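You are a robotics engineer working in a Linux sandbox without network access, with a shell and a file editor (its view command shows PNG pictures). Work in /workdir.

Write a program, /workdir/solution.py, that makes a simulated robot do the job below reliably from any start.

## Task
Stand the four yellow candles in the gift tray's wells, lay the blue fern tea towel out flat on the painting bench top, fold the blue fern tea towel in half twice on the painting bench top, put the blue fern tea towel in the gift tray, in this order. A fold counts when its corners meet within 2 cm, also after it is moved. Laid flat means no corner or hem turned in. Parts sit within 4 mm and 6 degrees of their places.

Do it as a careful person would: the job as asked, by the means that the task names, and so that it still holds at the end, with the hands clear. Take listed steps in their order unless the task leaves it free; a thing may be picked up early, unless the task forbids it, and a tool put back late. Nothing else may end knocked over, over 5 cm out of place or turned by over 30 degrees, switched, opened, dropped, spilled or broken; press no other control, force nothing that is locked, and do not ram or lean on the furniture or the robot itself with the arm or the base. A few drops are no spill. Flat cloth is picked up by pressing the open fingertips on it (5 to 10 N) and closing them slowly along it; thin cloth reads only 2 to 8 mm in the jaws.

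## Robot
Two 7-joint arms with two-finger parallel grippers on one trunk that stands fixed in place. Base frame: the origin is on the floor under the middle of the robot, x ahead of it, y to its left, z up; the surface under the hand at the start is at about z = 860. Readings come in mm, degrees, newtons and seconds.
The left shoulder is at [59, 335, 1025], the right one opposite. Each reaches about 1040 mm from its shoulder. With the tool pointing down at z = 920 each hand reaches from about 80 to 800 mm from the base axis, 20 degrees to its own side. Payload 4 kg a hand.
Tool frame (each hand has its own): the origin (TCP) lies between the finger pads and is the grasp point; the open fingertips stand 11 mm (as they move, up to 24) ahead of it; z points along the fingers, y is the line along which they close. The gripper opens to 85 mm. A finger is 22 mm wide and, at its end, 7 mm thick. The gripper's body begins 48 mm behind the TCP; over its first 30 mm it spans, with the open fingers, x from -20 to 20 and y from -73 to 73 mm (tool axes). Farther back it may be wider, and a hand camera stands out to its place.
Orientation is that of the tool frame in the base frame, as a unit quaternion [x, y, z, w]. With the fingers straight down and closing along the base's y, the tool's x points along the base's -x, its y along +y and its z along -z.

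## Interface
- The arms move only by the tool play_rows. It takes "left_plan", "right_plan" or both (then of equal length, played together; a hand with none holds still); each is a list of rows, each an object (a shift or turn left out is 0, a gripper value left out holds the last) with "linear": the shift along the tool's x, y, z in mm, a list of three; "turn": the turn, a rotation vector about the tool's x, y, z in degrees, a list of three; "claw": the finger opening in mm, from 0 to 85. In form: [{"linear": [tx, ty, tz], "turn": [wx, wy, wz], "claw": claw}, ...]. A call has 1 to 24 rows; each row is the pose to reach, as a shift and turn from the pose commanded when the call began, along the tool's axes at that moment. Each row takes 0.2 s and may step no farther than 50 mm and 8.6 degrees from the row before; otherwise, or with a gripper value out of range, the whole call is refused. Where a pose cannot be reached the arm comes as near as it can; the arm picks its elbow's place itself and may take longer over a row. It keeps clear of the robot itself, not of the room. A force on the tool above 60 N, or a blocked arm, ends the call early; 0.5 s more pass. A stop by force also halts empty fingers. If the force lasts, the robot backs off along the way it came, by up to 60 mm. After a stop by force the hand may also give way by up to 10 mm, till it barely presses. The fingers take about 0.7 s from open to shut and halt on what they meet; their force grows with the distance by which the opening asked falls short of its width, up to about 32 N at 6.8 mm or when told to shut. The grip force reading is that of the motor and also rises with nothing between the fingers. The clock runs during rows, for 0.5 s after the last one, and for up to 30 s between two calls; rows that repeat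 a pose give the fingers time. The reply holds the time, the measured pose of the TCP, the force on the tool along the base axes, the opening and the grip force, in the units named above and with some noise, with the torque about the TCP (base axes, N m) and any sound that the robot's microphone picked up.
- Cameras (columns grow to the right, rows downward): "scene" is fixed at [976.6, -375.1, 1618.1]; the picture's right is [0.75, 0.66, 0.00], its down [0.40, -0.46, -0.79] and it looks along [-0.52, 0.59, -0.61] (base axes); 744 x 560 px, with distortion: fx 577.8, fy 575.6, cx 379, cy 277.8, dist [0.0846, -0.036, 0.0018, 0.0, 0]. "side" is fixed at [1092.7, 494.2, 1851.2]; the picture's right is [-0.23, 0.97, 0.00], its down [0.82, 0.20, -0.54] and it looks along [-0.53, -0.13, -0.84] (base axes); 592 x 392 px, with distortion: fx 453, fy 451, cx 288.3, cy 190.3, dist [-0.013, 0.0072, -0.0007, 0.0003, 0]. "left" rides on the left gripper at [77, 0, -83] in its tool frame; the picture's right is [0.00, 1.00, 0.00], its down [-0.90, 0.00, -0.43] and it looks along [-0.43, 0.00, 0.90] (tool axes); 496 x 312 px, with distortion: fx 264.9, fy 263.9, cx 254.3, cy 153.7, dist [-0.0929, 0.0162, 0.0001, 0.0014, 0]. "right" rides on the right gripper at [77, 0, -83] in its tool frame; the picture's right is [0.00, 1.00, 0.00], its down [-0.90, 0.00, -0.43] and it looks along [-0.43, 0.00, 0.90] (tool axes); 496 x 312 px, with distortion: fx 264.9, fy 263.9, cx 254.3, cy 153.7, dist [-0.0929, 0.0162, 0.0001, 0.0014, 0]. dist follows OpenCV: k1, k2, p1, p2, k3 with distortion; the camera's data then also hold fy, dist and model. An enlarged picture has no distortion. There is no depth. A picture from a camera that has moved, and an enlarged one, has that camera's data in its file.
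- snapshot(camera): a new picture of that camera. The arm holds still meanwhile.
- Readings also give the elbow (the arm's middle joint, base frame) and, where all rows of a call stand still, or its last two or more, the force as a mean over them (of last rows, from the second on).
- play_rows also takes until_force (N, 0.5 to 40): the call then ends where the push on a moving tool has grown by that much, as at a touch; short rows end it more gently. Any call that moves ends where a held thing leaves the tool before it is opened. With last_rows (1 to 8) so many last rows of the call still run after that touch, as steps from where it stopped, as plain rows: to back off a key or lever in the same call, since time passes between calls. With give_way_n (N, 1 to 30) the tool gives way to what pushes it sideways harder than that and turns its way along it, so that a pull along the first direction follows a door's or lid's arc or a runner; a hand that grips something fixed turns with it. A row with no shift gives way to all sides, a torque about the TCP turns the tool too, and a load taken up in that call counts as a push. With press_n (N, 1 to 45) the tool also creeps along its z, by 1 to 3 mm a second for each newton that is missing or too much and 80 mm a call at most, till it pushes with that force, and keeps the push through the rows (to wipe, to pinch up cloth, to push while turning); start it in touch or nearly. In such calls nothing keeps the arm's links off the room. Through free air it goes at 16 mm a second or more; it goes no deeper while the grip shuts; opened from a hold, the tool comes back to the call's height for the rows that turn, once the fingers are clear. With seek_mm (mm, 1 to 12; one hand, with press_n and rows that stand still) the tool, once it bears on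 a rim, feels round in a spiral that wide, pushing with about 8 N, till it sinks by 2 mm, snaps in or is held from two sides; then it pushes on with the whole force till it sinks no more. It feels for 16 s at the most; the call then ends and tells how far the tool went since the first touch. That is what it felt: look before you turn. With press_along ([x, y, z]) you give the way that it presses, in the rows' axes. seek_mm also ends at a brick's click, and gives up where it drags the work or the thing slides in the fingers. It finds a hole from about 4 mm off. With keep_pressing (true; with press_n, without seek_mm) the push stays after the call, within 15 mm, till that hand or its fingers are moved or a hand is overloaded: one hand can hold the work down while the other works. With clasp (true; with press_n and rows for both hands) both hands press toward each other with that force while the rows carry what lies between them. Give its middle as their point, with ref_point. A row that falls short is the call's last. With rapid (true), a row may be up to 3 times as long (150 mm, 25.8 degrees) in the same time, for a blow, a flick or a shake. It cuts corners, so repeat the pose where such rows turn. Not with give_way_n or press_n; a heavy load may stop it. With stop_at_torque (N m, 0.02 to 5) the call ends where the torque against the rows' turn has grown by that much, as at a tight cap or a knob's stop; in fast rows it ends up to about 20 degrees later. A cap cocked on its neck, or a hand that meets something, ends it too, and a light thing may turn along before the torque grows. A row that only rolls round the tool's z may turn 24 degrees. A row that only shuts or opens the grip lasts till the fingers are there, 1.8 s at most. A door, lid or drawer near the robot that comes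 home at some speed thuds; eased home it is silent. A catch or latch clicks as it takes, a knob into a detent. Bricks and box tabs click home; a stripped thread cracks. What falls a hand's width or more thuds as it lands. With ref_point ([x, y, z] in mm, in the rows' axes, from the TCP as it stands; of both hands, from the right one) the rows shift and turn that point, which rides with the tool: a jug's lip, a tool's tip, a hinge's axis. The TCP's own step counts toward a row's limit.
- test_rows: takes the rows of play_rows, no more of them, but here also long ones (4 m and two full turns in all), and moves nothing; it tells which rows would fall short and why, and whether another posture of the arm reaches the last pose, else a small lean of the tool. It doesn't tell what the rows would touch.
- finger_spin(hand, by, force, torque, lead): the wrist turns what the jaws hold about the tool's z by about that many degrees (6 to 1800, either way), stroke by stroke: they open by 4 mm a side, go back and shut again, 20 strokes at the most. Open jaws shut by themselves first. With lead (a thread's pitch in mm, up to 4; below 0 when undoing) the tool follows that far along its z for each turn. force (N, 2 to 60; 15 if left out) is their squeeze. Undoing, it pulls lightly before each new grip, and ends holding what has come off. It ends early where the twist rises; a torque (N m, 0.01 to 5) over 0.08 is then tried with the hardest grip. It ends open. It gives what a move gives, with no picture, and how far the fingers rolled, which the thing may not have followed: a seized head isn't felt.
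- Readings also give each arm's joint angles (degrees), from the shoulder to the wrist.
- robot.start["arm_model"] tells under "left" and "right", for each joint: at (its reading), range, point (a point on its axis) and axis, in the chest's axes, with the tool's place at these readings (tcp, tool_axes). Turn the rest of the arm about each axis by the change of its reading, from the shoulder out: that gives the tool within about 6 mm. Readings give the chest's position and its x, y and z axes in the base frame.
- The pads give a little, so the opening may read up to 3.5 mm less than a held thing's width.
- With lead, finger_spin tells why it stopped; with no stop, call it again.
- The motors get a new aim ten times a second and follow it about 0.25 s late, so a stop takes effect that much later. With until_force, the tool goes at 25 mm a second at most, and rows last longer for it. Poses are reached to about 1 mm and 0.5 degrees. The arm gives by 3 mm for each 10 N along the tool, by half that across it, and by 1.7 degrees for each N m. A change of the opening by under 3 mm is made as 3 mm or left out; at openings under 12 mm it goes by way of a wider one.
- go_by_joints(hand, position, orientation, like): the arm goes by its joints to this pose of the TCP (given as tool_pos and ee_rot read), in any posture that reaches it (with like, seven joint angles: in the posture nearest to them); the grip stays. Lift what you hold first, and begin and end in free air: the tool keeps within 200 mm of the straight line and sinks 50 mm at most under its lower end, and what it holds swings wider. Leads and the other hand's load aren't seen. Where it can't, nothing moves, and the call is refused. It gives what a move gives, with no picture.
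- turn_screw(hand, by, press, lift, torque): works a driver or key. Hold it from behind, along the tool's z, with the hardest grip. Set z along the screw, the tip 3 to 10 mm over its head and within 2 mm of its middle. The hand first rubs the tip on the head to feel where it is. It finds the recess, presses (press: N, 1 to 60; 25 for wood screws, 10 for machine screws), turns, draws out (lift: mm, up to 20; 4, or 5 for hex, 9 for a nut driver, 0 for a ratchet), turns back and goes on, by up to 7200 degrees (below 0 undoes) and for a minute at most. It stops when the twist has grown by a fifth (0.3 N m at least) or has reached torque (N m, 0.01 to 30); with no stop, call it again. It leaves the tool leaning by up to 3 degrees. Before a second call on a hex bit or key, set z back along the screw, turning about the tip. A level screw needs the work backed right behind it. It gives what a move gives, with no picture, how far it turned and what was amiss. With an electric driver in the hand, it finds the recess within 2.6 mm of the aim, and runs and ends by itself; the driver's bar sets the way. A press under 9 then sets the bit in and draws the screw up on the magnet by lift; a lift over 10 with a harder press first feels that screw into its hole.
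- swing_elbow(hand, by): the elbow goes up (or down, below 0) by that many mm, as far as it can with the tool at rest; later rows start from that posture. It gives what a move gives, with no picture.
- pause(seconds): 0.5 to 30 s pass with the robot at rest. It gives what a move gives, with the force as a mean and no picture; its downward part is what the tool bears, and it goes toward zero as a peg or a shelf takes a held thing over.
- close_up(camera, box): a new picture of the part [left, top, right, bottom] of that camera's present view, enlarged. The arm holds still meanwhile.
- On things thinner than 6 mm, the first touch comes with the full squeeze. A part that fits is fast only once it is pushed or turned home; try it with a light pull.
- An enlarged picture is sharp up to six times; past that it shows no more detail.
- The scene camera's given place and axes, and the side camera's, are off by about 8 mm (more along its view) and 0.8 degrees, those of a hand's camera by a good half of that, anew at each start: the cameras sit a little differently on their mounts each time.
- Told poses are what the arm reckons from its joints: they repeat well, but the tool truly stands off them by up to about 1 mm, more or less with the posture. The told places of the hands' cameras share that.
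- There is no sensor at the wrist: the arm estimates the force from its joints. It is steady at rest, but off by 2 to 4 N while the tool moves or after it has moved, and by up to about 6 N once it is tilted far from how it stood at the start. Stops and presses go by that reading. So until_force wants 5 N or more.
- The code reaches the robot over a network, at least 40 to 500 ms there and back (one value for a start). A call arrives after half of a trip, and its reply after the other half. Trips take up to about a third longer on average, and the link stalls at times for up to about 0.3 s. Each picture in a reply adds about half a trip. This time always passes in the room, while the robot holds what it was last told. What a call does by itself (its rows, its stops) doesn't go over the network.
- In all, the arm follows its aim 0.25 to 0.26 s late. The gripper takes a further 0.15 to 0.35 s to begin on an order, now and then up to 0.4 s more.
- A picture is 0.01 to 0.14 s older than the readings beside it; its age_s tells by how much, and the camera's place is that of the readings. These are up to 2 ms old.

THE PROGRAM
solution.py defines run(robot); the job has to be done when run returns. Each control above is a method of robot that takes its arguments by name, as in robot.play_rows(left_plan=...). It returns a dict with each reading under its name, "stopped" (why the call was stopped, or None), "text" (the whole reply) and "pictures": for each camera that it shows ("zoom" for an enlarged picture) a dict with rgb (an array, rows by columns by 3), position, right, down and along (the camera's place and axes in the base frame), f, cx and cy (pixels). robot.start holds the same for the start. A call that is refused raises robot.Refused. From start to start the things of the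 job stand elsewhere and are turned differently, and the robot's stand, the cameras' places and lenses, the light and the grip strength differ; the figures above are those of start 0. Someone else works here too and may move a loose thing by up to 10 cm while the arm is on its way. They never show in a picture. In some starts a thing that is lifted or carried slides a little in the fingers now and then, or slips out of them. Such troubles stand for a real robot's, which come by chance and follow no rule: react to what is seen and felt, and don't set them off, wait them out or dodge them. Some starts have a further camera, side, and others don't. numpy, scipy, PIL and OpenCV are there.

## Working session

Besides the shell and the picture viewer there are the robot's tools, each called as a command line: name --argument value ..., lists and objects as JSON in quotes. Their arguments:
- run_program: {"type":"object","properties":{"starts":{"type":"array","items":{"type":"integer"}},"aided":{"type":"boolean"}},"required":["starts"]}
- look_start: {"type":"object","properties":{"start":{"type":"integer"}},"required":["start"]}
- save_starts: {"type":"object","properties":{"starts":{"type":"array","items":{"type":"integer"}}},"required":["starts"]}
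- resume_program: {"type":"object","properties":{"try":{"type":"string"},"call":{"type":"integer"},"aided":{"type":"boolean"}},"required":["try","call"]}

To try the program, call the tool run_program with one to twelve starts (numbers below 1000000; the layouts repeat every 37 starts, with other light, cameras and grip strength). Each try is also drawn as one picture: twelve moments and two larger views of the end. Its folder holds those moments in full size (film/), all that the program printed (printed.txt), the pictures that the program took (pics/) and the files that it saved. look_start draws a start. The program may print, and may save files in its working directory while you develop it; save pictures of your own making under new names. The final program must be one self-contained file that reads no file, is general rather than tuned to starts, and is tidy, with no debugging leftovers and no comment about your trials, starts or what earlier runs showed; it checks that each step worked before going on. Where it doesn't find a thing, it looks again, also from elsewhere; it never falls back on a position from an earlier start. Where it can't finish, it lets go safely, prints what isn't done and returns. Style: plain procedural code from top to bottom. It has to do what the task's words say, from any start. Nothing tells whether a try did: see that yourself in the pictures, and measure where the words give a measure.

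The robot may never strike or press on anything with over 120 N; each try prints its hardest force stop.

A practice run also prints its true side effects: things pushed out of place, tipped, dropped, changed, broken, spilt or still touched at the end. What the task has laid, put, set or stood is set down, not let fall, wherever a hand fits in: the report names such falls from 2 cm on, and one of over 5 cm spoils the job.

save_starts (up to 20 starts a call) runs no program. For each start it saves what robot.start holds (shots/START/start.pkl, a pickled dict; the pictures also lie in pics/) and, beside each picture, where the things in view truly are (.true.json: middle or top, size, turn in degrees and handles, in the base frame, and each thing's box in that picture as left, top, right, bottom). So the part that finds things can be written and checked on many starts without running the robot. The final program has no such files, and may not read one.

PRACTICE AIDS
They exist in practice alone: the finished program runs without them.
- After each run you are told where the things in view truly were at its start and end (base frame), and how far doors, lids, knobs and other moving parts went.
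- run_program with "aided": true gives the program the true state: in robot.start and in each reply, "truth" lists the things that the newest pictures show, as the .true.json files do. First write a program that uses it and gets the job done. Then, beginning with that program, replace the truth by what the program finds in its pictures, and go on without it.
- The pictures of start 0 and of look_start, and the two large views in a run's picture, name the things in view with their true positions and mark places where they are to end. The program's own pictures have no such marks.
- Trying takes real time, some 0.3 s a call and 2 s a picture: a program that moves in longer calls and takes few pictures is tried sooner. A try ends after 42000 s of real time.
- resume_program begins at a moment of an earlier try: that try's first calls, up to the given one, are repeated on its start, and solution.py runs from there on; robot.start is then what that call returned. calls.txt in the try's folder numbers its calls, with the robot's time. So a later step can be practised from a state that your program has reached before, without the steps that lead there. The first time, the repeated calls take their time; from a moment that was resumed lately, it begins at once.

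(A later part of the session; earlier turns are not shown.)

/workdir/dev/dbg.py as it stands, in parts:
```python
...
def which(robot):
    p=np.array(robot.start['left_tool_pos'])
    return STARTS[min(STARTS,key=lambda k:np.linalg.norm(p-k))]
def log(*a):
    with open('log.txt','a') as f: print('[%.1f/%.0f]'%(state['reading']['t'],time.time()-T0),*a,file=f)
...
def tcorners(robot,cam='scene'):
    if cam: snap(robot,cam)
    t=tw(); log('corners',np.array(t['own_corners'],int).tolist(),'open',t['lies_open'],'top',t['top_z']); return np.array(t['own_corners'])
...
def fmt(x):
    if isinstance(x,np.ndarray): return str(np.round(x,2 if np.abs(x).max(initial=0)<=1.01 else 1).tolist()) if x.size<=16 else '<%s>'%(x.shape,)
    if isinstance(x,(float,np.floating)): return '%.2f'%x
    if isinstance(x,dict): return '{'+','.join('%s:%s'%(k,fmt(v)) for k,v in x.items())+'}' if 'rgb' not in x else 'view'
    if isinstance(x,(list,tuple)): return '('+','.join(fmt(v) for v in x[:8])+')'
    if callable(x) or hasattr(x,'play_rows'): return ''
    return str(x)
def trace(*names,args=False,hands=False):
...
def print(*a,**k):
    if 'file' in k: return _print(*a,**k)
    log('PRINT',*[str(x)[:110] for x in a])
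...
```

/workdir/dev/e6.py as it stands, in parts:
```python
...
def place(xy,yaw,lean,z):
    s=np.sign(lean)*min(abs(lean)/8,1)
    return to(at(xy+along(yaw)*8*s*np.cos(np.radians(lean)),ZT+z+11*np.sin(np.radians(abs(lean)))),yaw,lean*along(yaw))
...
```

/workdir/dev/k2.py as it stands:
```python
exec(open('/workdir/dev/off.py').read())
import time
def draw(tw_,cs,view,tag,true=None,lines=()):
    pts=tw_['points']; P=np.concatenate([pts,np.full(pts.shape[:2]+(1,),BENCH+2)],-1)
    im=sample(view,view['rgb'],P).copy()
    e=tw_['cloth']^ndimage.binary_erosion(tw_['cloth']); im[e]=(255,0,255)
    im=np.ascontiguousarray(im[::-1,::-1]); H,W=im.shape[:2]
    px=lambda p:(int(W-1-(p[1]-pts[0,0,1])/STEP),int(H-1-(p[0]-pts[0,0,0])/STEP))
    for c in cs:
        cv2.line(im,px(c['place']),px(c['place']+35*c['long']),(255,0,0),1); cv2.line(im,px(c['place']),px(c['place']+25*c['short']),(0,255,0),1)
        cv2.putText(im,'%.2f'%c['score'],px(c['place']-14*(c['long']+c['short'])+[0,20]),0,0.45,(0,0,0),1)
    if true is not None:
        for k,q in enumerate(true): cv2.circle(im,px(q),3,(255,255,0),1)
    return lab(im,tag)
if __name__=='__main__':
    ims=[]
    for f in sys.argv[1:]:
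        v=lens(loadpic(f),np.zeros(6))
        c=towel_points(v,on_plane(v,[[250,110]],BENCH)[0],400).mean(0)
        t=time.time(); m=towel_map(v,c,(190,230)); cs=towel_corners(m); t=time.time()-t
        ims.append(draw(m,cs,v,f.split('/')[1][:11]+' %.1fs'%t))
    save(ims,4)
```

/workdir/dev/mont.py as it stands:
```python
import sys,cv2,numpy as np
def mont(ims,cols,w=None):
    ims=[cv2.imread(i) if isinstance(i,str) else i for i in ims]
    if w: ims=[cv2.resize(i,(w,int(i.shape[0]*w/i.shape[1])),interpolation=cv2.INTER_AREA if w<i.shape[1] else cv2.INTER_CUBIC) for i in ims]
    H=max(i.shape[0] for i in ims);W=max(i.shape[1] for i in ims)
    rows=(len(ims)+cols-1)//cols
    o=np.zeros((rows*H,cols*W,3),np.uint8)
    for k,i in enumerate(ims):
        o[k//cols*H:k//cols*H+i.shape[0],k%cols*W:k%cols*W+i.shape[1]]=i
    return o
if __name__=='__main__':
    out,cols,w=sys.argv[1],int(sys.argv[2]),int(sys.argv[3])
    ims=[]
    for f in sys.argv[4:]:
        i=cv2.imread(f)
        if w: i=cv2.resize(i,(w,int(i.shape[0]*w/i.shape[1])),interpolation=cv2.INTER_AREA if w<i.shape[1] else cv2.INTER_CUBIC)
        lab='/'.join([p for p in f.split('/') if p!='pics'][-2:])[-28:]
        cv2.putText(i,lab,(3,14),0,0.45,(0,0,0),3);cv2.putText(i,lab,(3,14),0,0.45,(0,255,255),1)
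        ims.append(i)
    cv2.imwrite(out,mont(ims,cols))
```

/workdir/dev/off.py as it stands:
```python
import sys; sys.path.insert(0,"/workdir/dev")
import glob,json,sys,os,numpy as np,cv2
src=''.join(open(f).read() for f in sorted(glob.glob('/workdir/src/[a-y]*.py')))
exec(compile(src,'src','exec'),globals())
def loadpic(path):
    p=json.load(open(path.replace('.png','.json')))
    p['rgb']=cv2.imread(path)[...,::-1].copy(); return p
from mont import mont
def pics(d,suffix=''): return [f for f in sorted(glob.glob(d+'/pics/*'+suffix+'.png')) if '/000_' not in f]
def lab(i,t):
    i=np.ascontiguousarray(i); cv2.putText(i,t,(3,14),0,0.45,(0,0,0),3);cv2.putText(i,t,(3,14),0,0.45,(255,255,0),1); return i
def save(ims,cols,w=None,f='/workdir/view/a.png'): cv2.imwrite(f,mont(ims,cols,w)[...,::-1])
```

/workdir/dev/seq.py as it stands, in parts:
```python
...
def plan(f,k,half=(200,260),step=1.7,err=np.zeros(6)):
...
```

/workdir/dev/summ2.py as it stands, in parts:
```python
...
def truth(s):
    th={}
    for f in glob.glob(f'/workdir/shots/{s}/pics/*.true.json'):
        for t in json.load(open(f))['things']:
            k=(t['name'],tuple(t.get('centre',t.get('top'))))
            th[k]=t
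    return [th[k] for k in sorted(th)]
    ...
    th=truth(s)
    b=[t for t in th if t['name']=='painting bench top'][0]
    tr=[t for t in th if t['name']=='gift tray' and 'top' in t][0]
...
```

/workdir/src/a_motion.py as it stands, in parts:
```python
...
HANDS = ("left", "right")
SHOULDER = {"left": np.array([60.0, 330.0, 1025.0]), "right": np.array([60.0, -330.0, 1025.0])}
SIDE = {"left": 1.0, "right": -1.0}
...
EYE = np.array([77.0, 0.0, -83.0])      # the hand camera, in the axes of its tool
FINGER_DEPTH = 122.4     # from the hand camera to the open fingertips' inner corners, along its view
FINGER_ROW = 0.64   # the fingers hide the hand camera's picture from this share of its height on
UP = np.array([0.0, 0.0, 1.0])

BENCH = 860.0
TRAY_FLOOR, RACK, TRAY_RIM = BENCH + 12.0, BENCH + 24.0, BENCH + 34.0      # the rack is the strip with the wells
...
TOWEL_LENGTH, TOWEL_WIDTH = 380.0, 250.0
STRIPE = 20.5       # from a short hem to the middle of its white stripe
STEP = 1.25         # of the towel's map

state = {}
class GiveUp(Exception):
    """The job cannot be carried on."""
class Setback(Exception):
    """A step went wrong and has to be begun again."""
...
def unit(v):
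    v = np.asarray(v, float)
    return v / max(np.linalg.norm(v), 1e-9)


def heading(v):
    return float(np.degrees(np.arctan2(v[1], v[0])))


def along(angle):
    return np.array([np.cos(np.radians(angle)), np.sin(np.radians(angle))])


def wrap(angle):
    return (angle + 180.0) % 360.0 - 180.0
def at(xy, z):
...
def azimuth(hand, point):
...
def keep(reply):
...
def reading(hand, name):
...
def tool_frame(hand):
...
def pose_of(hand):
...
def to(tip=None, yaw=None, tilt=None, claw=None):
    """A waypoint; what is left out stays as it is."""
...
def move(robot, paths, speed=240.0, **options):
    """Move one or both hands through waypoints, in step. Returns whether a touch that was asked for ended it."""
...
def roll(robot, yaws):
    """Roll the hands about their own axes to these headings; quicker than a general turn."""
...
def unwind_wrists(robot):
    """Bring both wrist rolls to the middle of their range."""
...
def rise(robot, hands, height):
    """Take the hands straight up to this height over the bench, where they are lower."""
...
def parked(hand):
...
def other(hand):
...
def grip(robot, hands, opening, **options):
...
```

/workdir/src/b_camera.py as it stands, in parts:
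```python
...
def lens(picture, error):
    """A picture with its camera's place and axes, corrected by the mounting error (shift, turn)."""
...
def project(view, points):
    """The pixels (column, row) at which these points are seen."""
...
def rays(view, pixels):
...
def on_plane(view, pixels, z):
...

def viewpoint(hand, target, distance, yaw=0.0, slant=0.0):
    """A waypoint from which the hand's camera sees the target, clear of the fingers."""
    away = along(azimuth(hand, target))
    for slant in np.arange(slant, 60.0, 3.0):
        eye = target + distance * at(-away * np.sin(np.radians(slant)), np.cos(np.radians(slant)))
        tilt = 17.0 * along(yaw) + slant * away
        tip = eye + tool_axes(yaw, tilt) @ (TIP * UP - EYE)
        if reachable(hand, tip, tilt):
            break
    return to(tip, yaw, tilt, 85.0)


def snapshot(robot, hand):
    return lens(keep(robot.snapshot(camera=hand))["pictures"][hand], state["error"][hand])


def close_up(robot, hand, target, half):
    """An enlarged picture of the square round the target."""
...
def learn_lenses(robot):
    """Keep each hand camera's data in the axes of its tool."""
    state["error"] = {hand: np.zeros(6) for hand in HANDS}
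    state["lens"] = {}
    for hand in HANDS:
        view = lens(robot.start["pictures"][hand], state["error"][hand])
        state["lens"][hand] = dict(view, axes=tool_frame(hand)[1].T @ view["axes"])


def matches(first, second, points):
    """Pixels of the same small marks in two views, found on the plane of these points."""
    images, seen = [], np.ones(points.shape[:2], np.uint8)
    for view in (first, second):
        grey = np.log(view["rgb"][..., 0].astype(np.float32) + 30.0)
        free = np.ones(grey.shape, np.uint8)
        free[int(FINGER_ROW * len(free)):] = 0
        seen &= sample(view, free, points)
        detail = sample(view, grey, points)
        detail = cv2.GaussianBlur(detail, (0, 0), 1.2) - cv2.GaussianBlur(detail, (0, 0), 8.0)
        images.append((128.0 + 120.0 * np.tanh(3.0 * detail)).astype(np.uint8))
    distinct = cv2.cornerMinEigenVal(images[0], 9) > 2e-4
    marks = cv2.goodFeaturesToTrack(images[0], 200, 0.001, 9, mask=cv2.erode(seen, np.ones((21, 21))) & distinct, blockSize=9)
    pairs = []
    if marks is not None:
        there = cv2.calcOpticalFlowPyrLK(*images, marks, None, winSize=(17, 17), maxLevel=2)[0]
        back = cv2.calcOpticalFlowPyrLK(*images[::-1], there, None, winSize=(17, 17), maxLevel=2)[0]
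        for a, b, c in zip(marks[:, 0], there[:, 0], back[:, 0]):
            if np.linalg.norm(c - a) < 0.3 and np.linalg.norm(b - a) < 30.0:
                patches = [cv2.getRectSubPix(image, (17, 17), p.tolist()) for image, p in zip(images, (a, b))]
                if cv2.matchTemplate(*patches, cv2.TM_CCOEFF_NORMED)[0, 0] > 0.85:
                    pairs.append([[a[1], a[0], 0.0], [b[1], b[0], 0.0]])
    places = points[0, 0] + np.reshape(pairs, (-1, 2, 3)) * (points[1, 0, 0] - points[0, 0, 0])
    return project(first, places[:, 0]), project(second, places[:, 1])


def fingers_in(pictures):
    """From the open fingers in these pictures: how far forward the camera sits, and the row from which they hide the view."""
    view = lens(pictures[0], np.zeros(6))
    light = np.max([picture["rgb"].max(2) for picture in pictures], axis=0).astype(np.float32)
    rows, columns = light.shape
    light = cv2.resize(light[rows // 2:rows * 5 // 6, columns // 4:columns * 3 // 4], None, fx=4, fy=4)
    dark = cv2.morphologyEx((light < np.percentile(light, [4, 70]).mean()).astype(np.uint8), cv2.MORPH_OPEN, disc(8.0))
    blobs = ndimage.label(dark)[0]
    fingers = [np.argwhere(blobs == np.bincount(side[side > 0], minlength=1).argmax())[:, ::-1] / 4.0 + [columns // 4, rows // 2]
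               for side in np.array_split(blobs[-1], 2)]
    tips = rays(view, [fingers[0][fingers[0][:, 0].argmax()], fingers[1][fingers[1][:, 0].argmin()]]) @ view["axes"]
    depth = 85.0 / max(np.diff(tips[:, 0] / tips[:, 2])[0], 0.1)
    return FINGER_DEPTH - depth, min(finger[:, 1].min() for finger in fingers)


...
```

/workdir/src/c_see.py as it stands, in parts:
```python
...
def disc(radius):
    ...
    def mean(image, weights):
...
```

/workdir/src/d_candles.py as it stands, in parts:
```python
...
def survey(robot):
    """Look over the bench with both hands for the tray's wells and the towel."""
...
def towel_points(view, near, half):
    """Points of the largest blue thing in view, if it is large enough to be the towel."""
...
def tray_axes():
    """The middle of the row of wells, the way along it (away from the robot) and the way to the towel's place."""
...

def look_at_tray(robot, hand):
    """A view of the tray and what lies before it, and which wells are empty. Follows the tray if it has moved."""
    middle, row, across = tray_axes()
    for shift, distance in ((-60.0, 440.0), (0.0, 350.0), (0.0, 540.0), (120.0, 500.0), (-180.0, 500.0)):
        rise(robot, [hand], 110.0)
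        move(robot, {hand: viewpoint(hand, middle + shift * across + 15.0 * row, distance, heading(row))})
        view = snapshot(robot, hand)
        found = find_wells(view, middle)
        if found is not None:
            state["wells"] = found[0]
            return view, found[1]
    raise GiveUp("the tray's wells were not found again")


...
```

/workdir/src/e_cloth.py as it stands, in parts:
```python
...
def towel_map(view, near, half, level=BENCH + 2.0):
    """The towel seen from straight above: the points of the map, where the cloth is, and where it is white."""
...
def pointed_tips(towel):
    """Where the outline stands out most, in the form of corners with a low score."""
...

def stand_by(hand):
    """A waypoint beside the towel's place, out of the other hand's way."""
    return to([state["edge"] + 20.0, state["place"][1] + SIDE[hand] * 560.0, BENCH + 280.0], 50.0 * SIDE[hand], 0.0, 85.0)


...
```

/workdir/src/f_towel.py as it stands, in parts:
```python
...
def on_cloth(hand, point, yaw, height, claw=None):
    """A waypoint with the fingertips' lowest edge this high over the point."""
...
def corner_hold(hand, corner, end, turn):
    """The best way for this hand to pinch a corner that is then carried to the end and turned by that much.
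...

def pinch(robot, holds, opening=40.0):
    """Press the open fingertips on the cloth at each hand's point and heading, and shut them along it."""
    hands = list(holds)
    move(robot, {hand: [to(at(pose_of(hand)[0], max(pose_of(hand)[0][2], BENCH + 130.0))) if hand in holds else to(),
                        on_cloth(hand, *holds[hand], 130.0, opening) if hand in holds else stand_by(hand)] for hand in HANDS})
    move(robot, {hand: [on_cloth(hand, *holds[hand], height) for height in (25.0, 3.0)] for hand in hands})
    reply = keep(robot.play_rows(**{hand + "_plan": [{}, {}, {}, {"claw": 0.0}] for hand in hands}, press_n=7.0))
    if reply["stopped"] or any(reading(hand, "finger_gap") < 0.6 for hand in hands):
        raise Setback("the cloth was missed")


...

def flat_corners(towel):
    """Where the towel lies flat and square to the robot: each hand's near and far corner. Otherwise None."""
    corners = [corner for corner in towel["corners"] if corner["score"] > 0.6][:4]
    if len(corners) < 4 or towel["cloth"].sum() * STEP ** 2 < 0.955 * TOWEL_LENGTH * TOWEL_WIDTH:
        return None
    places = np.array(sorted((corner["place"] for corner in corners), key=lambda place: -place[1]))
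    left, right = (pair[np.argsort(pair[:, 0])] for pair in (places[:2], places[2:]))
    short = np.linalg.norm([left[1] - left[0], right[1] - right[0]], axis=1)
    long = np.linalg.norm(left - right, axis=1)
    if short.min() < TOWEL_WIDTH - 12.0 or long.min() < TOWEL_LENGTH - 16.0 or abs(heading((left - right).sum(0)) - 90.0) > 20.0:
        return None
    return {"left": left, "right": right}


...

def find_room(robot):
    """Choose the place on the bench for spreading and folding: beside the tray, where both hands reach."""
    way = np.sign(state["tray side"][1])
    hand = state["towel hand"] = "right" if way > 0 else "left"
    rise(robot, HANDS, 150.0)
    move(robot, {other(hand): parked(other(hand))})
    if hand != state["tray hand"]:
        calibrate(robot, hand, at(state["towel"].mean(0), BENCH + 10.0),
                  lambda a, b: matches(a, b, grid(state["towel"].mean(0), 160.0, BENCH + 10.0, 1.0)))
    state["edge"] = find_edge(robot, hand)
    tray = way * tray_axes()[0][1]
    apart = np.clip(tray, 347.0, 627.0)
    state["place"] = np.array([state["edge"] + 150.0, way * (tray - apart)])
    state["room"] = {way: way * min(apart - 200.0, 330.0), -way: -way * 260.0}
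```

```bash
cd /workdir; python3 - <<'E'
s=open('src/b_camera.py').read()
a=s.index('def fingers_in'); 
s=s[:a]+'''def fingers_in(view, lightest):
    """How far forward of its told place the camera sits, and the row from which the fingers hide the view.

    The open fingers are what has stayed dark in all of this camera's pictures."""
    rows, columns = lightest.shape
    corner = np.array([columns // 4, rows * 5 // 9])
    light = cv2.resize(lightest[corner[1]:rows * 5 // 6, corner[0]:-corner[0]].astype(np.float32), None, fx=4, fy=4)
    dark = cv2.morphologyEx((light < np.percentile(light, [4, 70]) @ [0.6, 0.4]).astype(np.uint8), cv2.MORPH_OPEN, disc(8.0))
    blobs = ndimage.label(dark)[0]
    fingers = [corner + np.argwhere(blobs == np.bincount(side[side > 0], minlength=1).argmax())[:, ::-1] / 4.0
               for side in np.array_split(blobs[-1], 2)]
    tips = rays(view, [fingers[0][fingers[0][:, 0].argmax()], fingers[1][fingers[1][:, 0].argmin()]]) @ view["axes"]
    forward = FINGER_DEPTH - 85.0 / max(np.diff(tips[:, 0] / tips[:, 2])[0], 0.1)
    return forward * (abs(forward) < 14.0), min(finger[:, 1].min() for finger in fingers)


def mounting_error(pictures, expected, level, pair_up):
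    """The error of a hand camera's mounting that brings the marks of all pictures together on a level plane."""
    error = expected
    for scale in (6.0, 0.7):
        views = [lens(picture, error) for picture in pictures]
        pairs = [(i, j, *pair_up(views[i], views[j])) for i, j in combinations(range(len(views)), 2)]

        def misses(guess):
            views = [lens(picture, guess) for picture in pictures]
            gaps = [(on_plane(views[i], a, level) - on_plane(views[j], b, level))[:, :2].ravel() * 330.0 / (330.0 - guess[2])
                    for i, j, a, b in pairs if len(a)]
            return np.concatenate(gaps + [np.tile((guess - expected) / [40.0, 40.0, 10.0, 5.0, 5.0, 5.0], 10)])

        error = least_squares(misses, error, bounds=(expected - SLACK, expected + SLACK), loss="cauchy", f_scale=scale).x
    return error


def calibrate(robot, hand, target, pair_up, shifts=()):
    """Look at the target with the hand turned both ways, and from beside it, to learn how its camera sits."""
    pictures = []
    for yaw, shift in [(65.0, 0.0), *((0.0, shift) for shift in shifts), (-65.0, 0.0)]:
        move(robot, {hand: viewpoint(hand, target + [0.0, shift, 0.0], 330.0, yaw + azimuth(hand, target) / 2)})
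        pictures.append(keep(robot.snapshot(camera=hand))["pictures"][hand])
    lightest = np.max([picture["rgb"].max(2) for picture in pictures + state["pictures"][hand]], axis=0)
    forward, state["finger row"][hand] = fingers_in(state["lens"][hand], lightest)
    state["error"][hand] = mounting_error(pictures, np.array([0.0, 0.0, forward, 0.0, 0.0, 0.0]), target[2], pair_up)
'''
open('src/b_camera.py','w').write(s)
E
python3 - <<'E'
exec(open('/workdir/dev/off.py').read())
import re
for d in sorted(glob.glob('runs/01[123]_*')):
    l=[x for x in open(d+'/log.txt') if 'mounting_error' in x][0].split('->')[1].strip()
    h='left' if len(pics(d,'_left'))>len(pics(d,'_right')) else 'right'
    fs=[d+'/pics/000_%s.png'%h]+pics(d,'_'+h)[:3 if '013' in d else 5]
    P=[loadpic(f) for f in fs]
    print(d[5:],h,l.split(',')[2],np.round(fingers_in(lens(P[0],np.zeros(6)),np.max([p['rgb'].max(2) for p in P],0)),1))
E
```

```text
011_start0 left  2.1 [  4.1 200.5]
011_start1 right  -2.1 [  1.2 201. ]
011_start19 left  0.0 [  2.9 204. ]
011_start2 left  -4.2 [ -0.6 201.2]
011_start27 left  -4.4 [ -0.3 190. ]
011_start4 left  10.2 [ 11.9 197.2]
012_start0 left  1.0 [  4.1 200.5]
012_start1 right  -2.6 [  1.2 201. ]
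012_start19 left  0.5 [  2.9 204. ]
012_start27 left  -3.6 [ -0.3 190. ]
013_start11 right  8.0 [ -5.6 186.5]
013_start13 right  40.9 [ -1.  193.5]
013_start17 right  -0.9 [  3.8 215. ]
013_start21 right  313.0 [ -0.2 188.8]
013_start24 right  44.6 [  4.3 197.2]
013_start31 right  26.4 [ -2.8 206.2]
013_start32 right  12.5 [  1.7 186.8]
013_start34 right  270.7 [2.000e-01 2.012e+02]
```

```bash
cd /workdir; for s in 13 24 31; do echo == $s; grep -A4 -E "\] pinch " runs/013_start$s/log.txt | grep -E "gap" | sed -E 's/^\[([0-9]+)[^]]*\] +/\1 /; s/\[[-0-9., ]*, ([0-9.]+)\] F\[[^]]*\]/z\1/g' | cut -c1-90 | head -24 | paste - - ; done; sed -n 42,50p runs/013_start17/calls.txt | cut -c1-200
```

```text
== 13
38 | r z861.5 gap 3.3 gf 9.3	45 | r z865.0 gap 50.1 gf 0.1
60 | l z861.5 gap 3.9 gf 37.9 | r z864.8 gap 4.5 gf 37.5	62 mv False | l z1125.6 gap 3.9 gf 38.0 | r z1127.1 gap 4.5 gf 38.4
64 mv True | l z1124.9 gap 3.9 gf 37.8 | r z1127.7 gap 4.5 gf 37.6	69 mv False | l z868.2 gap 3.9 gf 38.0 | r z867.5 gap 4.5 gf 37.5
88 | l z861.7 gap 2.7 gf 4.4 | r z861.9 gap 3.6 gf 11.1	91 mv False | l z1126.1 gap 2.1 gf 38.0 | r z1123.7 gap 3.3 gf 9.7
95 mv True | l z1127.6 gap 2.1 gf 37.6 | r z1127.2 gap 3.6 gf 10.3	99 mv False | l z869.2 gap 2.1 gf 37.9 | r z868.4 gap 3.3 gf 10.1
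121 | l z862.5 gap 5.1 gf 4.7 | r z861.2 gap 2.4 gf 7.6	123 mv False | l z1125.3 gap 3.6 gf 37.7 | r z1126.2 gap 2.4 gf 7.2
125 mv True | l z1125.3 gap 3.9 gf 38.0 | r z1126.3 gap 2.4 gf 7.7	130 mv False | l z869.0 gap 3.9 gf 37.7 | r z866.1 gap 2.4 gf 8.0
151 | l z861.7 gap 2.7 gf 6.1 | r z861.1 gap 2.1 gf 0.4	153 mv False | l z1123.4 gap 2.7 gf 6.0 | r z1125.7 gap 0.0 gf 30.7
159 mv False | l z1131.1 gap 2.7 gf 6.0 | r z1130.9 gap 0.0 gf 30.3	163 mv False | l z878.3 gap 2.7 gf 6.9 | r z866.6 gap 0.0 gf 31.0
== 24
37 | r z863.0 gap 3.0 gf 11.7	43 | r z862.6 gap 50.3 gf 0.0
61 | l z861.1 gap 4.4 gf 6.4 | r z861.5 gap 3.3 gf 2.8	65 mv False | l z1125.5 gap 3.7 gf 4.8 | r z1125.1 gap 1.9 gf 24.0
67 mv True | l z1127.1 gap 3.7 gf 4.6 | r z1126.7 gap 1.9 gf 23.5	72 mv False | l z865.9 gap 3.7 gf 4.9 | r z867.1 gap 1.9 gf 23.7
93 | l z861.4 gap 3.0 gf 8.1 | r z861.7 gap 3.7 gf 2.8	96 mv False | l z1124.3 gap 3.0 gf 7.6 | r z1124.6 gap 1.9 gf 24.4
99 mv True | l z1126.2 gap 2.2 gf 23.9 | r z1126.2 gap 1.9 gf 23.8	104 mv False | l z866.1 gap 2.2 gf 23.7 | r z866.7 gap 1.9 gf 23.5
126 | r z861.2 gap 2.2 gf 7.9	135 | r z867.3 gap 50.0 gf 0.0
153 | r z865.3 gap 4.4 gf 4.5	157 | r z864.5 gap 50.7 gf 0.0
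== 31
50 | l z862.5 gap 4.8 gf 2.9	56 | l z864.1 gap 50.1 gf 0.1
81 | l z861.6 gap 4.8 gf 2.1 | r z861.5 gap 2.0 gf 20.8	85 mv False | l z1126.5 gap 2.5 gf 20.0 | r z1126.4 gap 2.0 gf 20.7
90 mv True | l z1129.7 gap 2.5 gf 21.4 | r z1129.4 gap 2.0 gf 20.7	94 mv False | l z866.4 gap 2.5 gf 21.2 | r z867.2 gap 2.0 gf 20.5
113 | l z863.1 gap 2.8 gf 20.0 | r z861.2 gap 2.8 gf 20.8	116 mv False | l z1126.2 gap 2.8 gf 20.8 | r z1125.7 gap 2.8 gf 21.0
120 mv True | l z1129.1 gap 2.8 gf 20.8 | r z1128.8 gap 2.8 gf 20.8	125 mv False | l z865.4 gap 2.8 gf 21.1 | r z868.5 gap 2.8 gf 20.9
145 | l z863.1 gap 2.8 gf 20.3 | r z861.1 gap 3.6 gf 3.1	148 mv False | l z1126.1 gap 2.8 gf 20.7 | r z1125.9 gap 3.6 gf 4.1
151 mv True | l z1128.6 gap 2.8 gf 21.0 | r z1127.9 gap 3.6 gf 3.7	157 mv False | l z864.4 gap 2.8 gf 20.8 | r z865.8 gap 3.6 gf 4.4
174 | l z861.4 gap 2.5 gf 20.4 | r z861.3 gap 2.5 gf 20.9	177 mv False | l z1126.7 gap 2.5 gf 21.0 | r z1126.6 gap 2.5 gf 20.6
179 mv True | l z1127.4 gap 2.5 gf 20.8 | r z1127.7 gap 2.5 gf 20.9	183 mv False | l z865.9 gap 2.5 gf 21.0 | r z866.8 gap 2.5 gf 20.5
42 99.8 s play_rows
43 104.7 s play_rows
44 105.1 s snapshot
45 105.8 s close_up
46 110.9 s play_rows
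47 113.4 s play_rows
48 115.8 s play_rows
49 119.7 s play_rows
50 122.0 s play_rows
```

```bash
cd /workdir; python3 - <<'E'
def sub(f,a,b,n=1):
    s=open(f).read(); assert a in s,(f,a); open(f,'w').write(s.replace(a,b) if n==0 else s.replace(a,b,n))
A,B,D,E_='src/a_motion.py','src/b_camera.py','src/d_candles.py','src/e_cloth.py'
sub(A,'FINGER_DEPTH = 122.4 ','FINGER_DEPTH = 119.9 ')
sub(A,"FINGER_ROW = 0.64   # the fingers hide the hand camera's picture from this share of its height on\n","SLACK = np.array([18.0, 18.0, 6.0, 2.5, 2.5, 2.5])      # of a hand camera on its mount, in mm and degrees\n")
sub(A,'STEP = 1.25 ','PLEAT = 29.0        # from the fingertips to the hem that they hold\nSTEP = 1.25 ')
sub(B,'free[int(FINGER_ROW * len(free)):] = 0','free[int(0.6 * len(free)):] = 0')
sub(B,'''def snapshot(robot, hand):
    return lens(keep(robot.snapshot(camera=hand))["pictures"][hand], state["error"][hand])
''','''def take_picture(robot, hand):
    picture = keep(robot.snapshot(camera=hand))["pictures"][hand]
    state["lightest"][hand] = np.maximum(state["lightest"][hand], picture["rgb"].max(2))
    return picture


def snapshot(robot, hand):
    return lens(take_picture(robot, hand), state["error"][hand])
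''')
sub(B,'''    state["lens"] = {}
''','''    state["lens"], state["lightest"], state["finger row"] = {}, {}, {}
''')
sub(B,'''tool_frame(hand)[1].T @ view["axes"])
''','''tool_frame(hand)[1].T @ view["axes"])
        state["lightest"][hand] = view["rgb"].max(2)
''')
sub(B,'''        pictures.append(keep(robot.snapshot(camera=hand))["pictures"][hand])
    lightest = np.max([picture["rgb"].max(2) for picture in pictures + state["pictures"][hand]], axis=0)
    forward, state["finger row"][hand] = fingers_in(state["lens"][hand], lightest)
''','''        pictures.append(take_picture(robot, hand))
    forward, state["finger row"][hand] = fingers_in(state["lens"][hand], state["lightest"][hand])
''')
sub(B,'def viewpoint(hand, target, distance, yaw=0.0, slant=0.0):','def viewpoint(hand, target, distance, yaw=0.0, claw=85.0):')
sub(B,'np.arange(slant, 60.0, 3.0)','np.arange(0.0, 60.0, 3.0)')
sub(B,'return to(tip, yaw, tilt, 85.0)','return to(tip, yaw, tilt, claw)')
sub(D,'def look_at_tray(robot, hand):','def look_at_tray(robot, hand, claw=85.0):')
sub(D,'15.0 * row, distance, heading(row))','15.0 * row, distance, heading(row), claw)')
s=open(E_).read(); a=s.index('def stand_by')
s=s[:a]+'''def hem_end(towel, corner):
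    """Follow the long hem from a corner for as long as it runs smoothly along the outline.

    Returns the end in the form of a corner, with the length of the hem up to there."""
    outline = max(cv2.findContours(towel["cloth"].astype(np.uint8), cv2.RETR_EXTERNAL, cv2.CHAIN_APPROX_NONE)[0], key=len)[:, 0]
    outline = ndimage.gaussian_filter1d(towel["points"][outline[:, 1], outline[:, 0]], 2.0, axis=0, mode="wrap")
    outline = np.roll(outline, -np.linalg.norm(outline - corner["place"], axis=1).argmin(), axis=0)
    if (outline[-20] - outline[20]) @ corner["long"] > 0.0:
        outline = outline[::-1]
    lengths = np.concatenate([[0.0], np.cumsum(np.linalg.norm(np.diff(outline, axis=0), axis=1))])
    path = np.column_stack([np.interp(np.arange(0.0, 460.0, 4.0), lengths, outline[:, k]) for k in (0, 1)])
    inward = np.sign(wrap(heading(corner["short"]) - heading(corner["long"])))
    bends = np.zeros(len(path))
    for k in range(12, len(path) - 6):
        bends[k] = inward * wrap(heading(path[k + 6] - path[k]) - heading(path[k] - path[k - 9]))
    k = next((k for k in range(12, 96) if abs(bends[k]) > 27.0 or path[k, 0] < state["edge"] + 22.0), 96)
    if bends[k] > 27.0:
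        k += bends[k:k + 7].argmax()
    long = unit(path[k - 10] - path[k - 2])
    return {"place": path[k], "long": long, "short": along(heading(long) - 90.0 * inward), "score": 0.0, "length": 4.0 * k}


def outline_box(towel, lengthwise):
    """The middle, the two axes and the size of the rectangle round the towel; the first axis is near the given way."""
    points = towel["points"][cv2.morphologyEx(towel["cloth"].astype(np.uint8), cv2.MORPH_OPEN, disc(2.0)) > 0]
    turn = cv2.minAreaRect(points.astype(np.float32))[2] - heading(lengthwise)
    axes = np.array([along(heading(lengthwise) + (turn + 45.0) % 90.0 - 45.0 + side) for side in (0.0, -90.0)])
    low, high = (points @ axes.T).min(0), (points @ axes.T).max(0)
    return (low + high) / 2 @ axes, axes, high - low


def stand_by(hand, work):
    """A waypoint well to the side of the point at which the other hand works."""
    aside = np.clip(SIDE[hand] * work[1] + 560.0, 200.0, 860.0)
    return to([state["edge"] + 20.0, SIDE[hand] * aside, BENCH + 280.0], 50.0 * SIDE[hand], 0.0, 85.0)


def look_at_towel(robot, hand, near, distance=470.0, level=BENCH + 2.0):
    """A map of the whole towel. Looks farther round where the towel is not near this point."""
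    rise(robot, HANDS, 90.0)
    searches = [(0.0, 0.0), (0.0, -300.0), (0.0, 300.0)]
    for _ in range(7):
        target = at(near, level)
        move(robot, {hand: viewpoint(hand, target, distance), other(hand): stand_by(other(hand), target)})
        view = snapshot(robot, hand)
        seen = towel_points(view, target, (330.0, 480.0))
        if len(seen):
            state["towel"] = seen
            near, half = (seen.max(0) + seen.min(0))[:2] / 2, (seen.max(0) - seen.min(0))[:2] / 2
            pixels = project(view, seen)
            if pixels.min() > 10.0 and np.all(pixels.max(0) < [view["rgb"].shape[1] - 10.0, state["finger row"][hand] - 4.0]):
                return dict(towel_map(close_up(robot, hand, at(near, level), half + 25.0), near, half + 40.0, level), middle=near)
            near, distance = near - [15.0, 0.0], max(distance + 25.0, 3.2 * half[0])
        elif searches:
            near, distance = state["place"] + searches.pop(0), 560.0
    raise GiveUp("the towel was not found again")
'''
open(E_,'w').write(s)

F='src/f_towel.py'
s=open(F).read()
a=s.index('def pinch('); b=s.index('def flat_corners')
s=s[:a]+'''def holding(hands=HANDS):
    return [hand for hand in hands if 0.6 < reading(hand, "finger_gap") < 25.0]


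def check_hold(hands):
    if len(holding(hands)) < len(hands):
        raise Setback("the cloth is not in the fingers")


def pinch(robot, holds, opening=40.0):
    """Press the open fingertips on the cloth at each hand's point and heading, and shut them along it."""
    hands = list(holds)
    rise(robot, HANDS, 110.0)
    move(robot, {hand: on_cloth(hand, *holds[hand], 130.0, opening) if hand in holds else stand_by(hand, holds[other(hand)][0])
                 for hand in HANDS})
    move(robot, {hand: [on_cloth(hand, *holds[hand], height) for height in (25.0, 3.0)] for hand in hands})
    keep(robot.play_rows(**{hand + "_plan": [{}, {}, {}, {"claw": 0.0}] for hand in hands}, press_n=7.0))
    tighten(robot, hands)
    check_hold(hands)


def press_hems(robot, ways, level=BENCH):
    """Let go, and press down the hem that each pinch leaves standing this way from the fingertips."""
    tips = {hand: pose_of(hand)[0][:2] for hand in ways}
    grip(robot, list(ways), 50.0)
    move(robot, {hand: to(at(tips[hand], level + 32.0)) for hand in ways})
    IRON(robot, ways, tips, level)


def iron(robot, ways, tips, level):
    grip(robot, list(ways), 0.0)
    move(robot, {hand: [to(at(tips[hand] + ahead * way, level + height)) for ahead, height in ((0.0, 15.0), (12.0, 11.0), (21.0, 4.0))]
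                 for hand, way in ways.items()}, speed=60.0)
    keep(robot.play_rows(**{hand + "_plan": [{}] * 6 for hand in ways}, press_n=7.0))


def abandon(robot):
    """After a setback: bring what the hands hold in the air down on the bench, and let go."""
    tips = {hand: pose_of(hand)[0] for hand in holding()}
    if any(tip[2] > BENCH + 30.0 or tip[0] < state["edge"] + 20.0 for tip in tips.values()):
        shift = state["place"] - np.mean(list(tips.values()), axis=0)[:2]
        move(robot, {hand: [to(at(tip, max(tip[2], BENCH + 120.0))), to(at(tip[:2] + shift - [60.0, 0.0], max(tip[2], BENCH + 120.0))),
                            to(at(tip[:2] + shift + [110.0, 0.0], BENCH + 15.0))] for hand, tip in tips.items()})
    grip(robot, HANDS, 60.0)


# ---------------------------------------------------------------- laying the towel flat

def drag(robot, towel, corners, let_go):
    """Draw a corner along the bench, so that the cloth opens behind it. Returns where it was left."""
    plans = []
    for way in (1.0, -1.0):
        for corner in corners + pointed_tips(towel):
            turn = wrap(-90.0 * way - heading(corner["long"] + corner["short"]))
            hem_side = along(heading(corner["long"]) + turn)[0] * ("tip" not in corner)
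            end = state["place"] + [15.0 - 55.0 * hem_side, state["room"][way]]
            travel = min(way * (end - towel["middle"])[1], 400.0)
            worth = 50.0 * corner["score"] + 0.12 * travel - 0.07 * abs(turn)
            worth -= 25.0 * any(np.linalg.norm(corner["place"] - place) < 60.0 for place in let_go)
            worth -= 100.0 * (corner["place"][0] < state["edge"] + 10.0)
            for hand in HANDS:
                cost, point, yaw = corner_hold(hand, corner, end, turn)
                far = max(np.linalg.norm(end - SHOULDER[hand][:2]) - 700.0, 0.0)
                plans.append((worth - cost - 0.05 * far, hand, point, yaw, turn, end))
    _, hand, point, yaw, turn, end = max(plans, key=lambda plan: plan[0])
    pinch(robot, {hand: (point, yaw)})
    before = end - 130.0 * unit(end - towel["middle"])
    path = [to(at(point + 40.0 * unit(before - point), BENCH + 60.0)), to(at(before, BENCH + 55.0), yaw + turn, 0.0),
            to(at(end, BENCH + 7.0), yaw + turn, 0.0)]
    outermost = max(point, end, key=lambda place: -SIDE[hand] * place[1])
    move(robot, {hand: path, other(hand): stand_by(other(hand), outermost)}, speed=200.0)
    grip(robot, [hand], 50.0)
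    return [end]


def hem_pairs(towel, corners, let_go):
    """Pairs of places that may lie on one long hem, each with a measure of doubt."""
    tips = [tip for tip in pointed_tips(towel) if any(np.linalg.norm(tip["place"] - place) < 50.0 for place in let_go)
            and all(np.linalg.norm(tip["place"] - corner["place"]) > 40.0 for corner in corners)]
    for corner in corners:
        end = hem_end(towel, corner)
        met = [second for second in corners if np.linalg.norm(second["place"] - end["place"]) < 30.0 and second["long"] @ end["long"] > 0.7]
        doubt = 0.15 * max(TOWEL_LENGTH - 10.0 - end["length"], 0.0) + 25.0 * (1.0 - corner["score"])
        yield (corner, met[0], doubt + 25.0 * (1.0 - met[0]["score"])) if met else (corner, end, doubt + 12.0)
        for second in corners + tips:
            toward = second["place"] - corner["place"]
            if "tip" in second:
                hems = [along(heading(second["long"] + second["short"]) + side) for side in (45.0, -45.0)]
                long, short = sorted(hems, key=lambda way: way @ toward)
                second = dict(second, long=long, short=short)
            askew = abs(wrap(heading(corner["long"]) - heading(toward))) + abs(wrap(heading(second["long"]) - heading(-toward)))
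            yield corner, second, 14.0 + 0.45 * askew + 25.0 * (2.0 - corner["score"] - max(second["score"], 0.7))


def long_hem(towel, corners, let_go):
    """How both hands best take one long hem: each hand's point, heading and turn. None where no such hem shows."""
    plans = []
    for *pair, doubt in hem_pairs(towel, [corner for corner in corners if corner["score"] > 0.6], let_go):
        pair = dict(zip(HANDS, sorted(pair, key=lambda corner: -corner["place"][1])))
        hem = pair["left"]["place"] - pair["right"]["place"]
        if not 235.0 < np.linalg.norm(hem) < 400.0 or hem[1] < 130.0:
            continue
        doubt += 30.0 * all(any(np.linalg.norm(corner["place"] - place) < 60.0 for place in let_go) for corner in pair.values())
        holds = {}
        for hand, corner in pair.items():
            turn = wrap(-90.0 * SIDE[hand] - heading(corner["long"]))
            cost, point, yaw = corner_hold(hand, corner, state["place"] + [0.0, SIDE[hand] * 180.0], turn)
            doubt += 0.7 * cost + 100.0 * (point[0] < state["edge"] + 12.0)
            holds[hand] = point, yaw, turn
        plans.append((doubt, holds))
    doubt, holds = min(plans, key=lambda plan: plan[0], default=(np.inf, None))
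    return holds if doubt < 62.0 else None


def lay(robot, holds):
    """Hang the towel taut from both hands, and draw it over the bench's near edge onto the top. Returns where they left it."""
    edge, middle = state["edge"], state["place"][1]

    def both(*places):
        return {hand: [to([edge + ahead, middle + SIDE[hand] * width / 2, BENCH + height], yaw + turn, 0.0)
                       for ahead, width, height in places] for hand, (_, yaw, turn) in holds.items()}

    pinch(robot, {hand: hold[:2] for hand, hold in holds.items()})
    width = np.clip(0.93 * np.linalg.norm(holds["left"][0] - holds["right"][0]), 205.0, 320.0)
    move(robot, {hand: [to(at(holds[hand][0], BENCH + 60.0)), *path] for hand, path in both((100.0, width, 270.0)).items()})
    check_hold(HANDS)
    move(robot, both((100.0, 440.0, 270.0)), speed=20.0, until_force=6.0)
    check_hold(HANDS)
    width = pose_of("left")[0][1] - pose_of("right")[0][1] - 5.0
    move(robot, both((-40.0, width, 280.0), (-40.0, width, 110.0), (30.0, width, 60.0), (180.0, width, 35.0), (250.0, width, 6.0)), speed=200.0)
    ends = [pose_of(hand)[0][:2] + [PLEAT, 0.0] for hand in HANDS]
    press_hems(robot, {hand: along(0.0) for hand in HANDS})
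    return ends


'''+s[b:]
a=s.index('def flat_corners'); b=s.index('def find_room')
s=s[:a]+'''def flat_corners(towel, corners):
    """Where the towel lies flat and square to the robot: each hand's near and far corner. Otherwise None."""
    corners = [corner for corner in corners if corner["score"] > 0.6][:4]
    if len(corners) < 4 or towel["cloth"].sum() * STEP ** 2 < 0.955 * TOWEL_LENGTH * TOWEL_WIDTH:
        return None
    places = np.array(sorted((corner["place"] for corner in corners), key=lambda place: -place[1]))
    left, right = (pair[np.argsort(pair[:, 0])] for pair in (places[:2], places[2:]))
    short = np.linalg.norm([left[1] - left[0], right[1] - right[0]], axis=1)
    long = np.linalg.norm(left - right, axis=1)
    if short.min() < TOWEL_WIDTH - 14.0 or long.min() < TOWEL_LENGTH - 16.0 or abs(heading((left - right).sum(0)) - 90.0) > 20.0:
        return None
    return {"left": left, "right": right}


def lay_flat(robot):
    let_go, near = [], state["towel"].mean(0)[:2]
    for _ in range(14):
        towel = look_at_towel(robot, state["towel hand"], near)
        corners = towel_corners(towel)
        flat = flat_corners(towel, corners)
        if flat is not None:
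            return flat
        holds = long_hem(towel, corners, let_go)
        try:
            let_go = drag(robot, towel, corners, let_go) if holds is None else lay(robot, holds)
            near = let_go[0] + 200.0 * unit(towel["middle"] - let_go[0]) if holds is None else state["place"]
        except Setback as setback:
            print("Spreading the towel again:", setback)
            abandon(robot)
    raise GiveUp("the towel does not lie flat")


'''+s[b:]
s+='''

# ---------------------------------------------------------------- folding the towel and putting it in the tray

def fold_over(robot, folds, height):
    """Carry each hand's pinched hem over to its end, given with the heading there, and leave it lying flat."""
    paths, ways = {}, {}
    for hand, (end, yaw) in folds.items():
        start, first_yaw, _ = pose_of(hand)
        ways[hand] = unit(end - start[:2])
        paths[hand] = [to(at(start[:2] + share * (end - start[:2]), BENCH + 8.0 + lift * height), first_yaw + share * wrap(yaw - first_yaw), 0.0)
                       for share, lift in ((0.06, 0.3), (0.28, 0.8), (0.55, 1.0), (0.8, 0.62), (0.95, 0.22), (1.0, 0.0))]
    move(robot, paths, speed=150.0)
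    check_hold(list(folds))
    press_hems(robot, ways, BENCH + 3.0)


def fold_lengthwise(robot, flat):
    """With both hands, fold the near long hem onto the far one."""
    near, far = (np.array([flat[hand][k] for hand in HANDS]) for k in (0, 1))
    hem, far_hem = unit(near[0] - near[1]), unit(far[0] - far[1])
    half = np.linalg.norm(near[0] - near[1]) / 2 - 14.0
    holds, folds = {}, {}
    for hand in HANDS:
        holds[hand] = near.mean(0) + SIDE[hand] * half * hem + 8.0 * along(heading(hem) - 90.0), heading(SIDE[hand] * hem)
        folds[hand] = far.mean(0) + SIDE[hand] * half * far_hem - PLEAT * along(heading(far_hem) - 90.0), heading(SIDE[hand] * far_hem)
    pinch(robot, holds)
    fold_over(robot, folds, 85.0)
    return far.mean(0) - TOWEL_WIDTH / 4 * along(heading(far_hem) - 90.0), far_hem


def fold_across(robot, middle, axes, size):
    """Fold the strip's end that is away from the tray onto its other end."""
    way = axes[0] * np.sign(axes[0] @ state["tray side"][:2])
    point, end = middle - (size[0] / 2 - 8.0) * way, middle + (size[0] / 2 - PLEAT) * way
    hand = min(HANDS, key=lambda hand: np.linalg.norm([point, end] - SHOULDER[hand][:2], axis=1).max())
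    yaw = heading(axes[1])
    pinch(robot, {hand: (point, yaw)})
    move(robot, {other(hand): stand_by(other(hand), max(point, end, key=lambda place: -SIDE[hand] * place[1]))})
    fold_over(robot, {hand: (end, yaw)}, 125.0)
    return middle + TOWEL_LENGTH / 4 * way, way


def put_in_tray(robot, middle, axes, size):
    """Take the folded towel by its open end, and draw it into the tray from the far side to the near."""
    hand, way = state["tray hand"], axes[0]
    point, yaw = middle + (size[0] / 2 - 10.0) * way, heading(way) - 90.0 * np.sign(way[1])
    pinch(robot, {hand: (point, yaw)}, 44.0)
    move(robot, {hand: [to(at(point - 15.0 * way, BENCH + 60.0)), to(at(point - 70.0 * way, BENCH + 170.0)), to(at(point - 80.0 * way, BENCH + 290.0))],
                 other(hand): parked(other(hand))}, speed=150.0)
    check_hold([hand])
    look_at_tray(robot, hand, None)
    wells, row, across = tray_axes()
    goal, yaw = (wells + 120.0 * across)[:2], yaw + wrap(heading(-row) - heading(way))
    end = goal - (size[0] / 2 - PLEAT) * row[:2]
    move(robot, {hand: to(at(goal + 80.0 * row[:2], BENCH + 290.0), yaw, 0.0)}, speed=150.0)
    check_hold([hand])
    move(robot, {hand: [to(at(end + ahead * row[:2], TRAY_FLOOR + height), yaw, 0.0)
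                        for ahead, height in ((150.0, 175.0), (105.0, 125.0), (50.0, 70.0), (12.0, 25.0), (0.0, 10.0))]}, speed=100.0)
    grip(robot, [hand], 44.0)
    return goal, row[:2]
'''
open(F,'w').write(s)
E
cat > dev/e9.py <<'E'
PLEATS=(0.,4.,6.,9.)
trace('find_edge','mounting_error','long_hem','flat_corners','outline_box')
_pinch=pinch
def pinch(robot,holds,*a):
    log('pinch',fmt(holds)); _pinch(robot,holds,*a)
def gs(tag,hs): log(tag,*['%s z%.0f F%.0f gap %.1f gf %.0f'%(h[0],pose_of(h)[0][2]-860,reading(h,'force')[2],reading(h,'finger_gap'),reading(h,'grasp_force')) for h in hs])
def weak(hs): return [h for h in hs if reading(h,'grasp_force')<14]
def tighten(robot,hs):
    gs('  shut',hs)
    if weak(hs):
        if VAR%2: grip(robot,hs,0.); gs('  again',hs)
        else: keep(robot.play_rows(**{h+'_plan':[{'claw':0.}]*4 for h in hs},press_n=5.)); gs('  pressed again',hs)
    if weak(hs):
        keep(robot.play_rows(**{h+'_plan':[{'linear':[0,0,-6.],'claw':0.}]*4 for h in hs})); gs('  lifted',hs)
def IRON(robot,ways,tips,level):
    h=list(ways)[-1]
    log('  tips',fmt(tips)); tcorners(robot,h)
    iron(robot,ways,tips,level); gs('  ironed',ways)
_look=look_at_towel
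def look_at_towel(robot,hand,near,*a,**k):
    t=_look(robot,hand,near,*a,**k)
    open('zooms.txt','a').write('%d\n'%NP[0])
    log('SEE area %.3f'%(t['cloth'].sum()*STEP**2/95000)); tcorners(robot,None)
    return t
NP=[0]
_tc=towel_corners
def towel_corners(t):
    r=_tc(t); log('  seen',[(c['place'].round().astype(int).tolist(),round(c['score'],2)) for c in r if c['score']>.45]); return r
_mv=move
def move(robot,paths,*a,**k):
    r=_mv(robot,paths,*a,**k)
    if 'until_force' in k and len(paths)==2: gs('  taut %s W %.0f'%(r,pose_of('left')[0][1]-pose_of('right')[0][1]),HANDS)
    return r
def setup(robot):
    keep(robot.start); learn_lenses(robot); unwind_wrists(robot)
    survey(robot)
    w=state['wells'].mean(0)
    state["tray side"]=unit(w-state['towel'].mean(0)); state['tray hand']='none'
    find_room(robot); log('room',fmt(state['place']))
    state['tray hand']=min(HANDS, key=lambda hand: np.linalg.norm(w - SHOULDER[hand])); state['finger row'].setdefault('left',190)
def rest(robot,flat):
    h=state['towel hand']
    log('FOLD1'); near,way=fold_lengthwise(robot,flat)
    box=outline_box(look_at_towel(robot,h,near,400.),way)
    log('FOLD2'); near,way=fold_across(robot,*box)
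    box=outline_box(look_at_towel(robot,h,near,300.,BENCH+6),way)
    log('TRAY'); near,way=put_in_tray(robot,*box)
    box=outline_box(look_at_towel(robot,state['tray hand'],near,330.,TRAY_FLOOR+6),way)
def run(robot):
    global VAR
    VAR=which(robot)
    n=[0]; _fc=flat_corners
    def fc(*a):
        r=_fc(*a); n[0]+=1
        if r is None and n[0]>=6: raise GiveUp('enough')
        return r
    globals()['flat_corners']=fc
    try:
        setup(robot)
        rest(robot,lay_flat(robot))
    except (GiveUp,Setback) as e: print(e)
E
sed -i "/open('zooms.txt'/d" dev/e9.py
sh dev/build.sh e9
cat > dev/k3.py <<'E'
# offline: corners, hem ends and chosen holds on the looks of earlier runs
exec(open('/workdir/dev/k2.py').read().split("if __name__")[0])
PLEATS=(0.,4.,6.,9.)
from summ2 import truth
ims=[]
for a in sys.argv[1:]:
    d,ks=a.split(':'); s=int(d.split('start')[1])%37
    b=[t for t in truth(s) if t['name']=='painting bench top'][0]['top']; Yw=b[1]+27
    state['edge']=b[0]-430; state['place']=np.array([b[0]-280,Yw-np.clip(Yw,347,627)])
    for k in ks.split(','):
        v=lens(loadpic(pics('runs/'+d,'_zoom')[int(k)]),np.zeros(6)); c=on_plane(v,[[248,156]],BENCH)[0]
        m=towel_map(v,c,(200,250)); cs=towel_corners(m)
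        im=draw(m,cs,v,''); pts=m['points']; H,W=im.shape[:2]
        px=lambda p:(int(W-1-(p[1]-pts[0,0,1])/STEP),int(H-1-(p[0]-pts[0,0,0])/STEP))
        for c in cs:
            if c['score']>.6:
                e=hem_end(m,c); cv2.line(im,px(c['place']),px(e['place']),(255,255,255),1); cv2.putText(im,'%d'%e['length'],px((c['place']+3*e['place'])/4),0,0.5,(255,255,0),1)
        h=long_hem(m,cs,[])
        for hand,(p,yaw,turn) in (h or {}).items(): cv2.line(im,px(p-20*along(yaw+90)),px(p+20*along(yaw+90)),(0,255,0),3)
        ims.append(lab(im,d[9:]+':'+k))
save(ims,4)
E
python3 dev/k3.py 013_start11:1 013_start13:1,2 013_start17:1,2,3 013_start24:1 013_start31:1,2,3 013_start32:1,3 && echo ok
```

```text
ok
```

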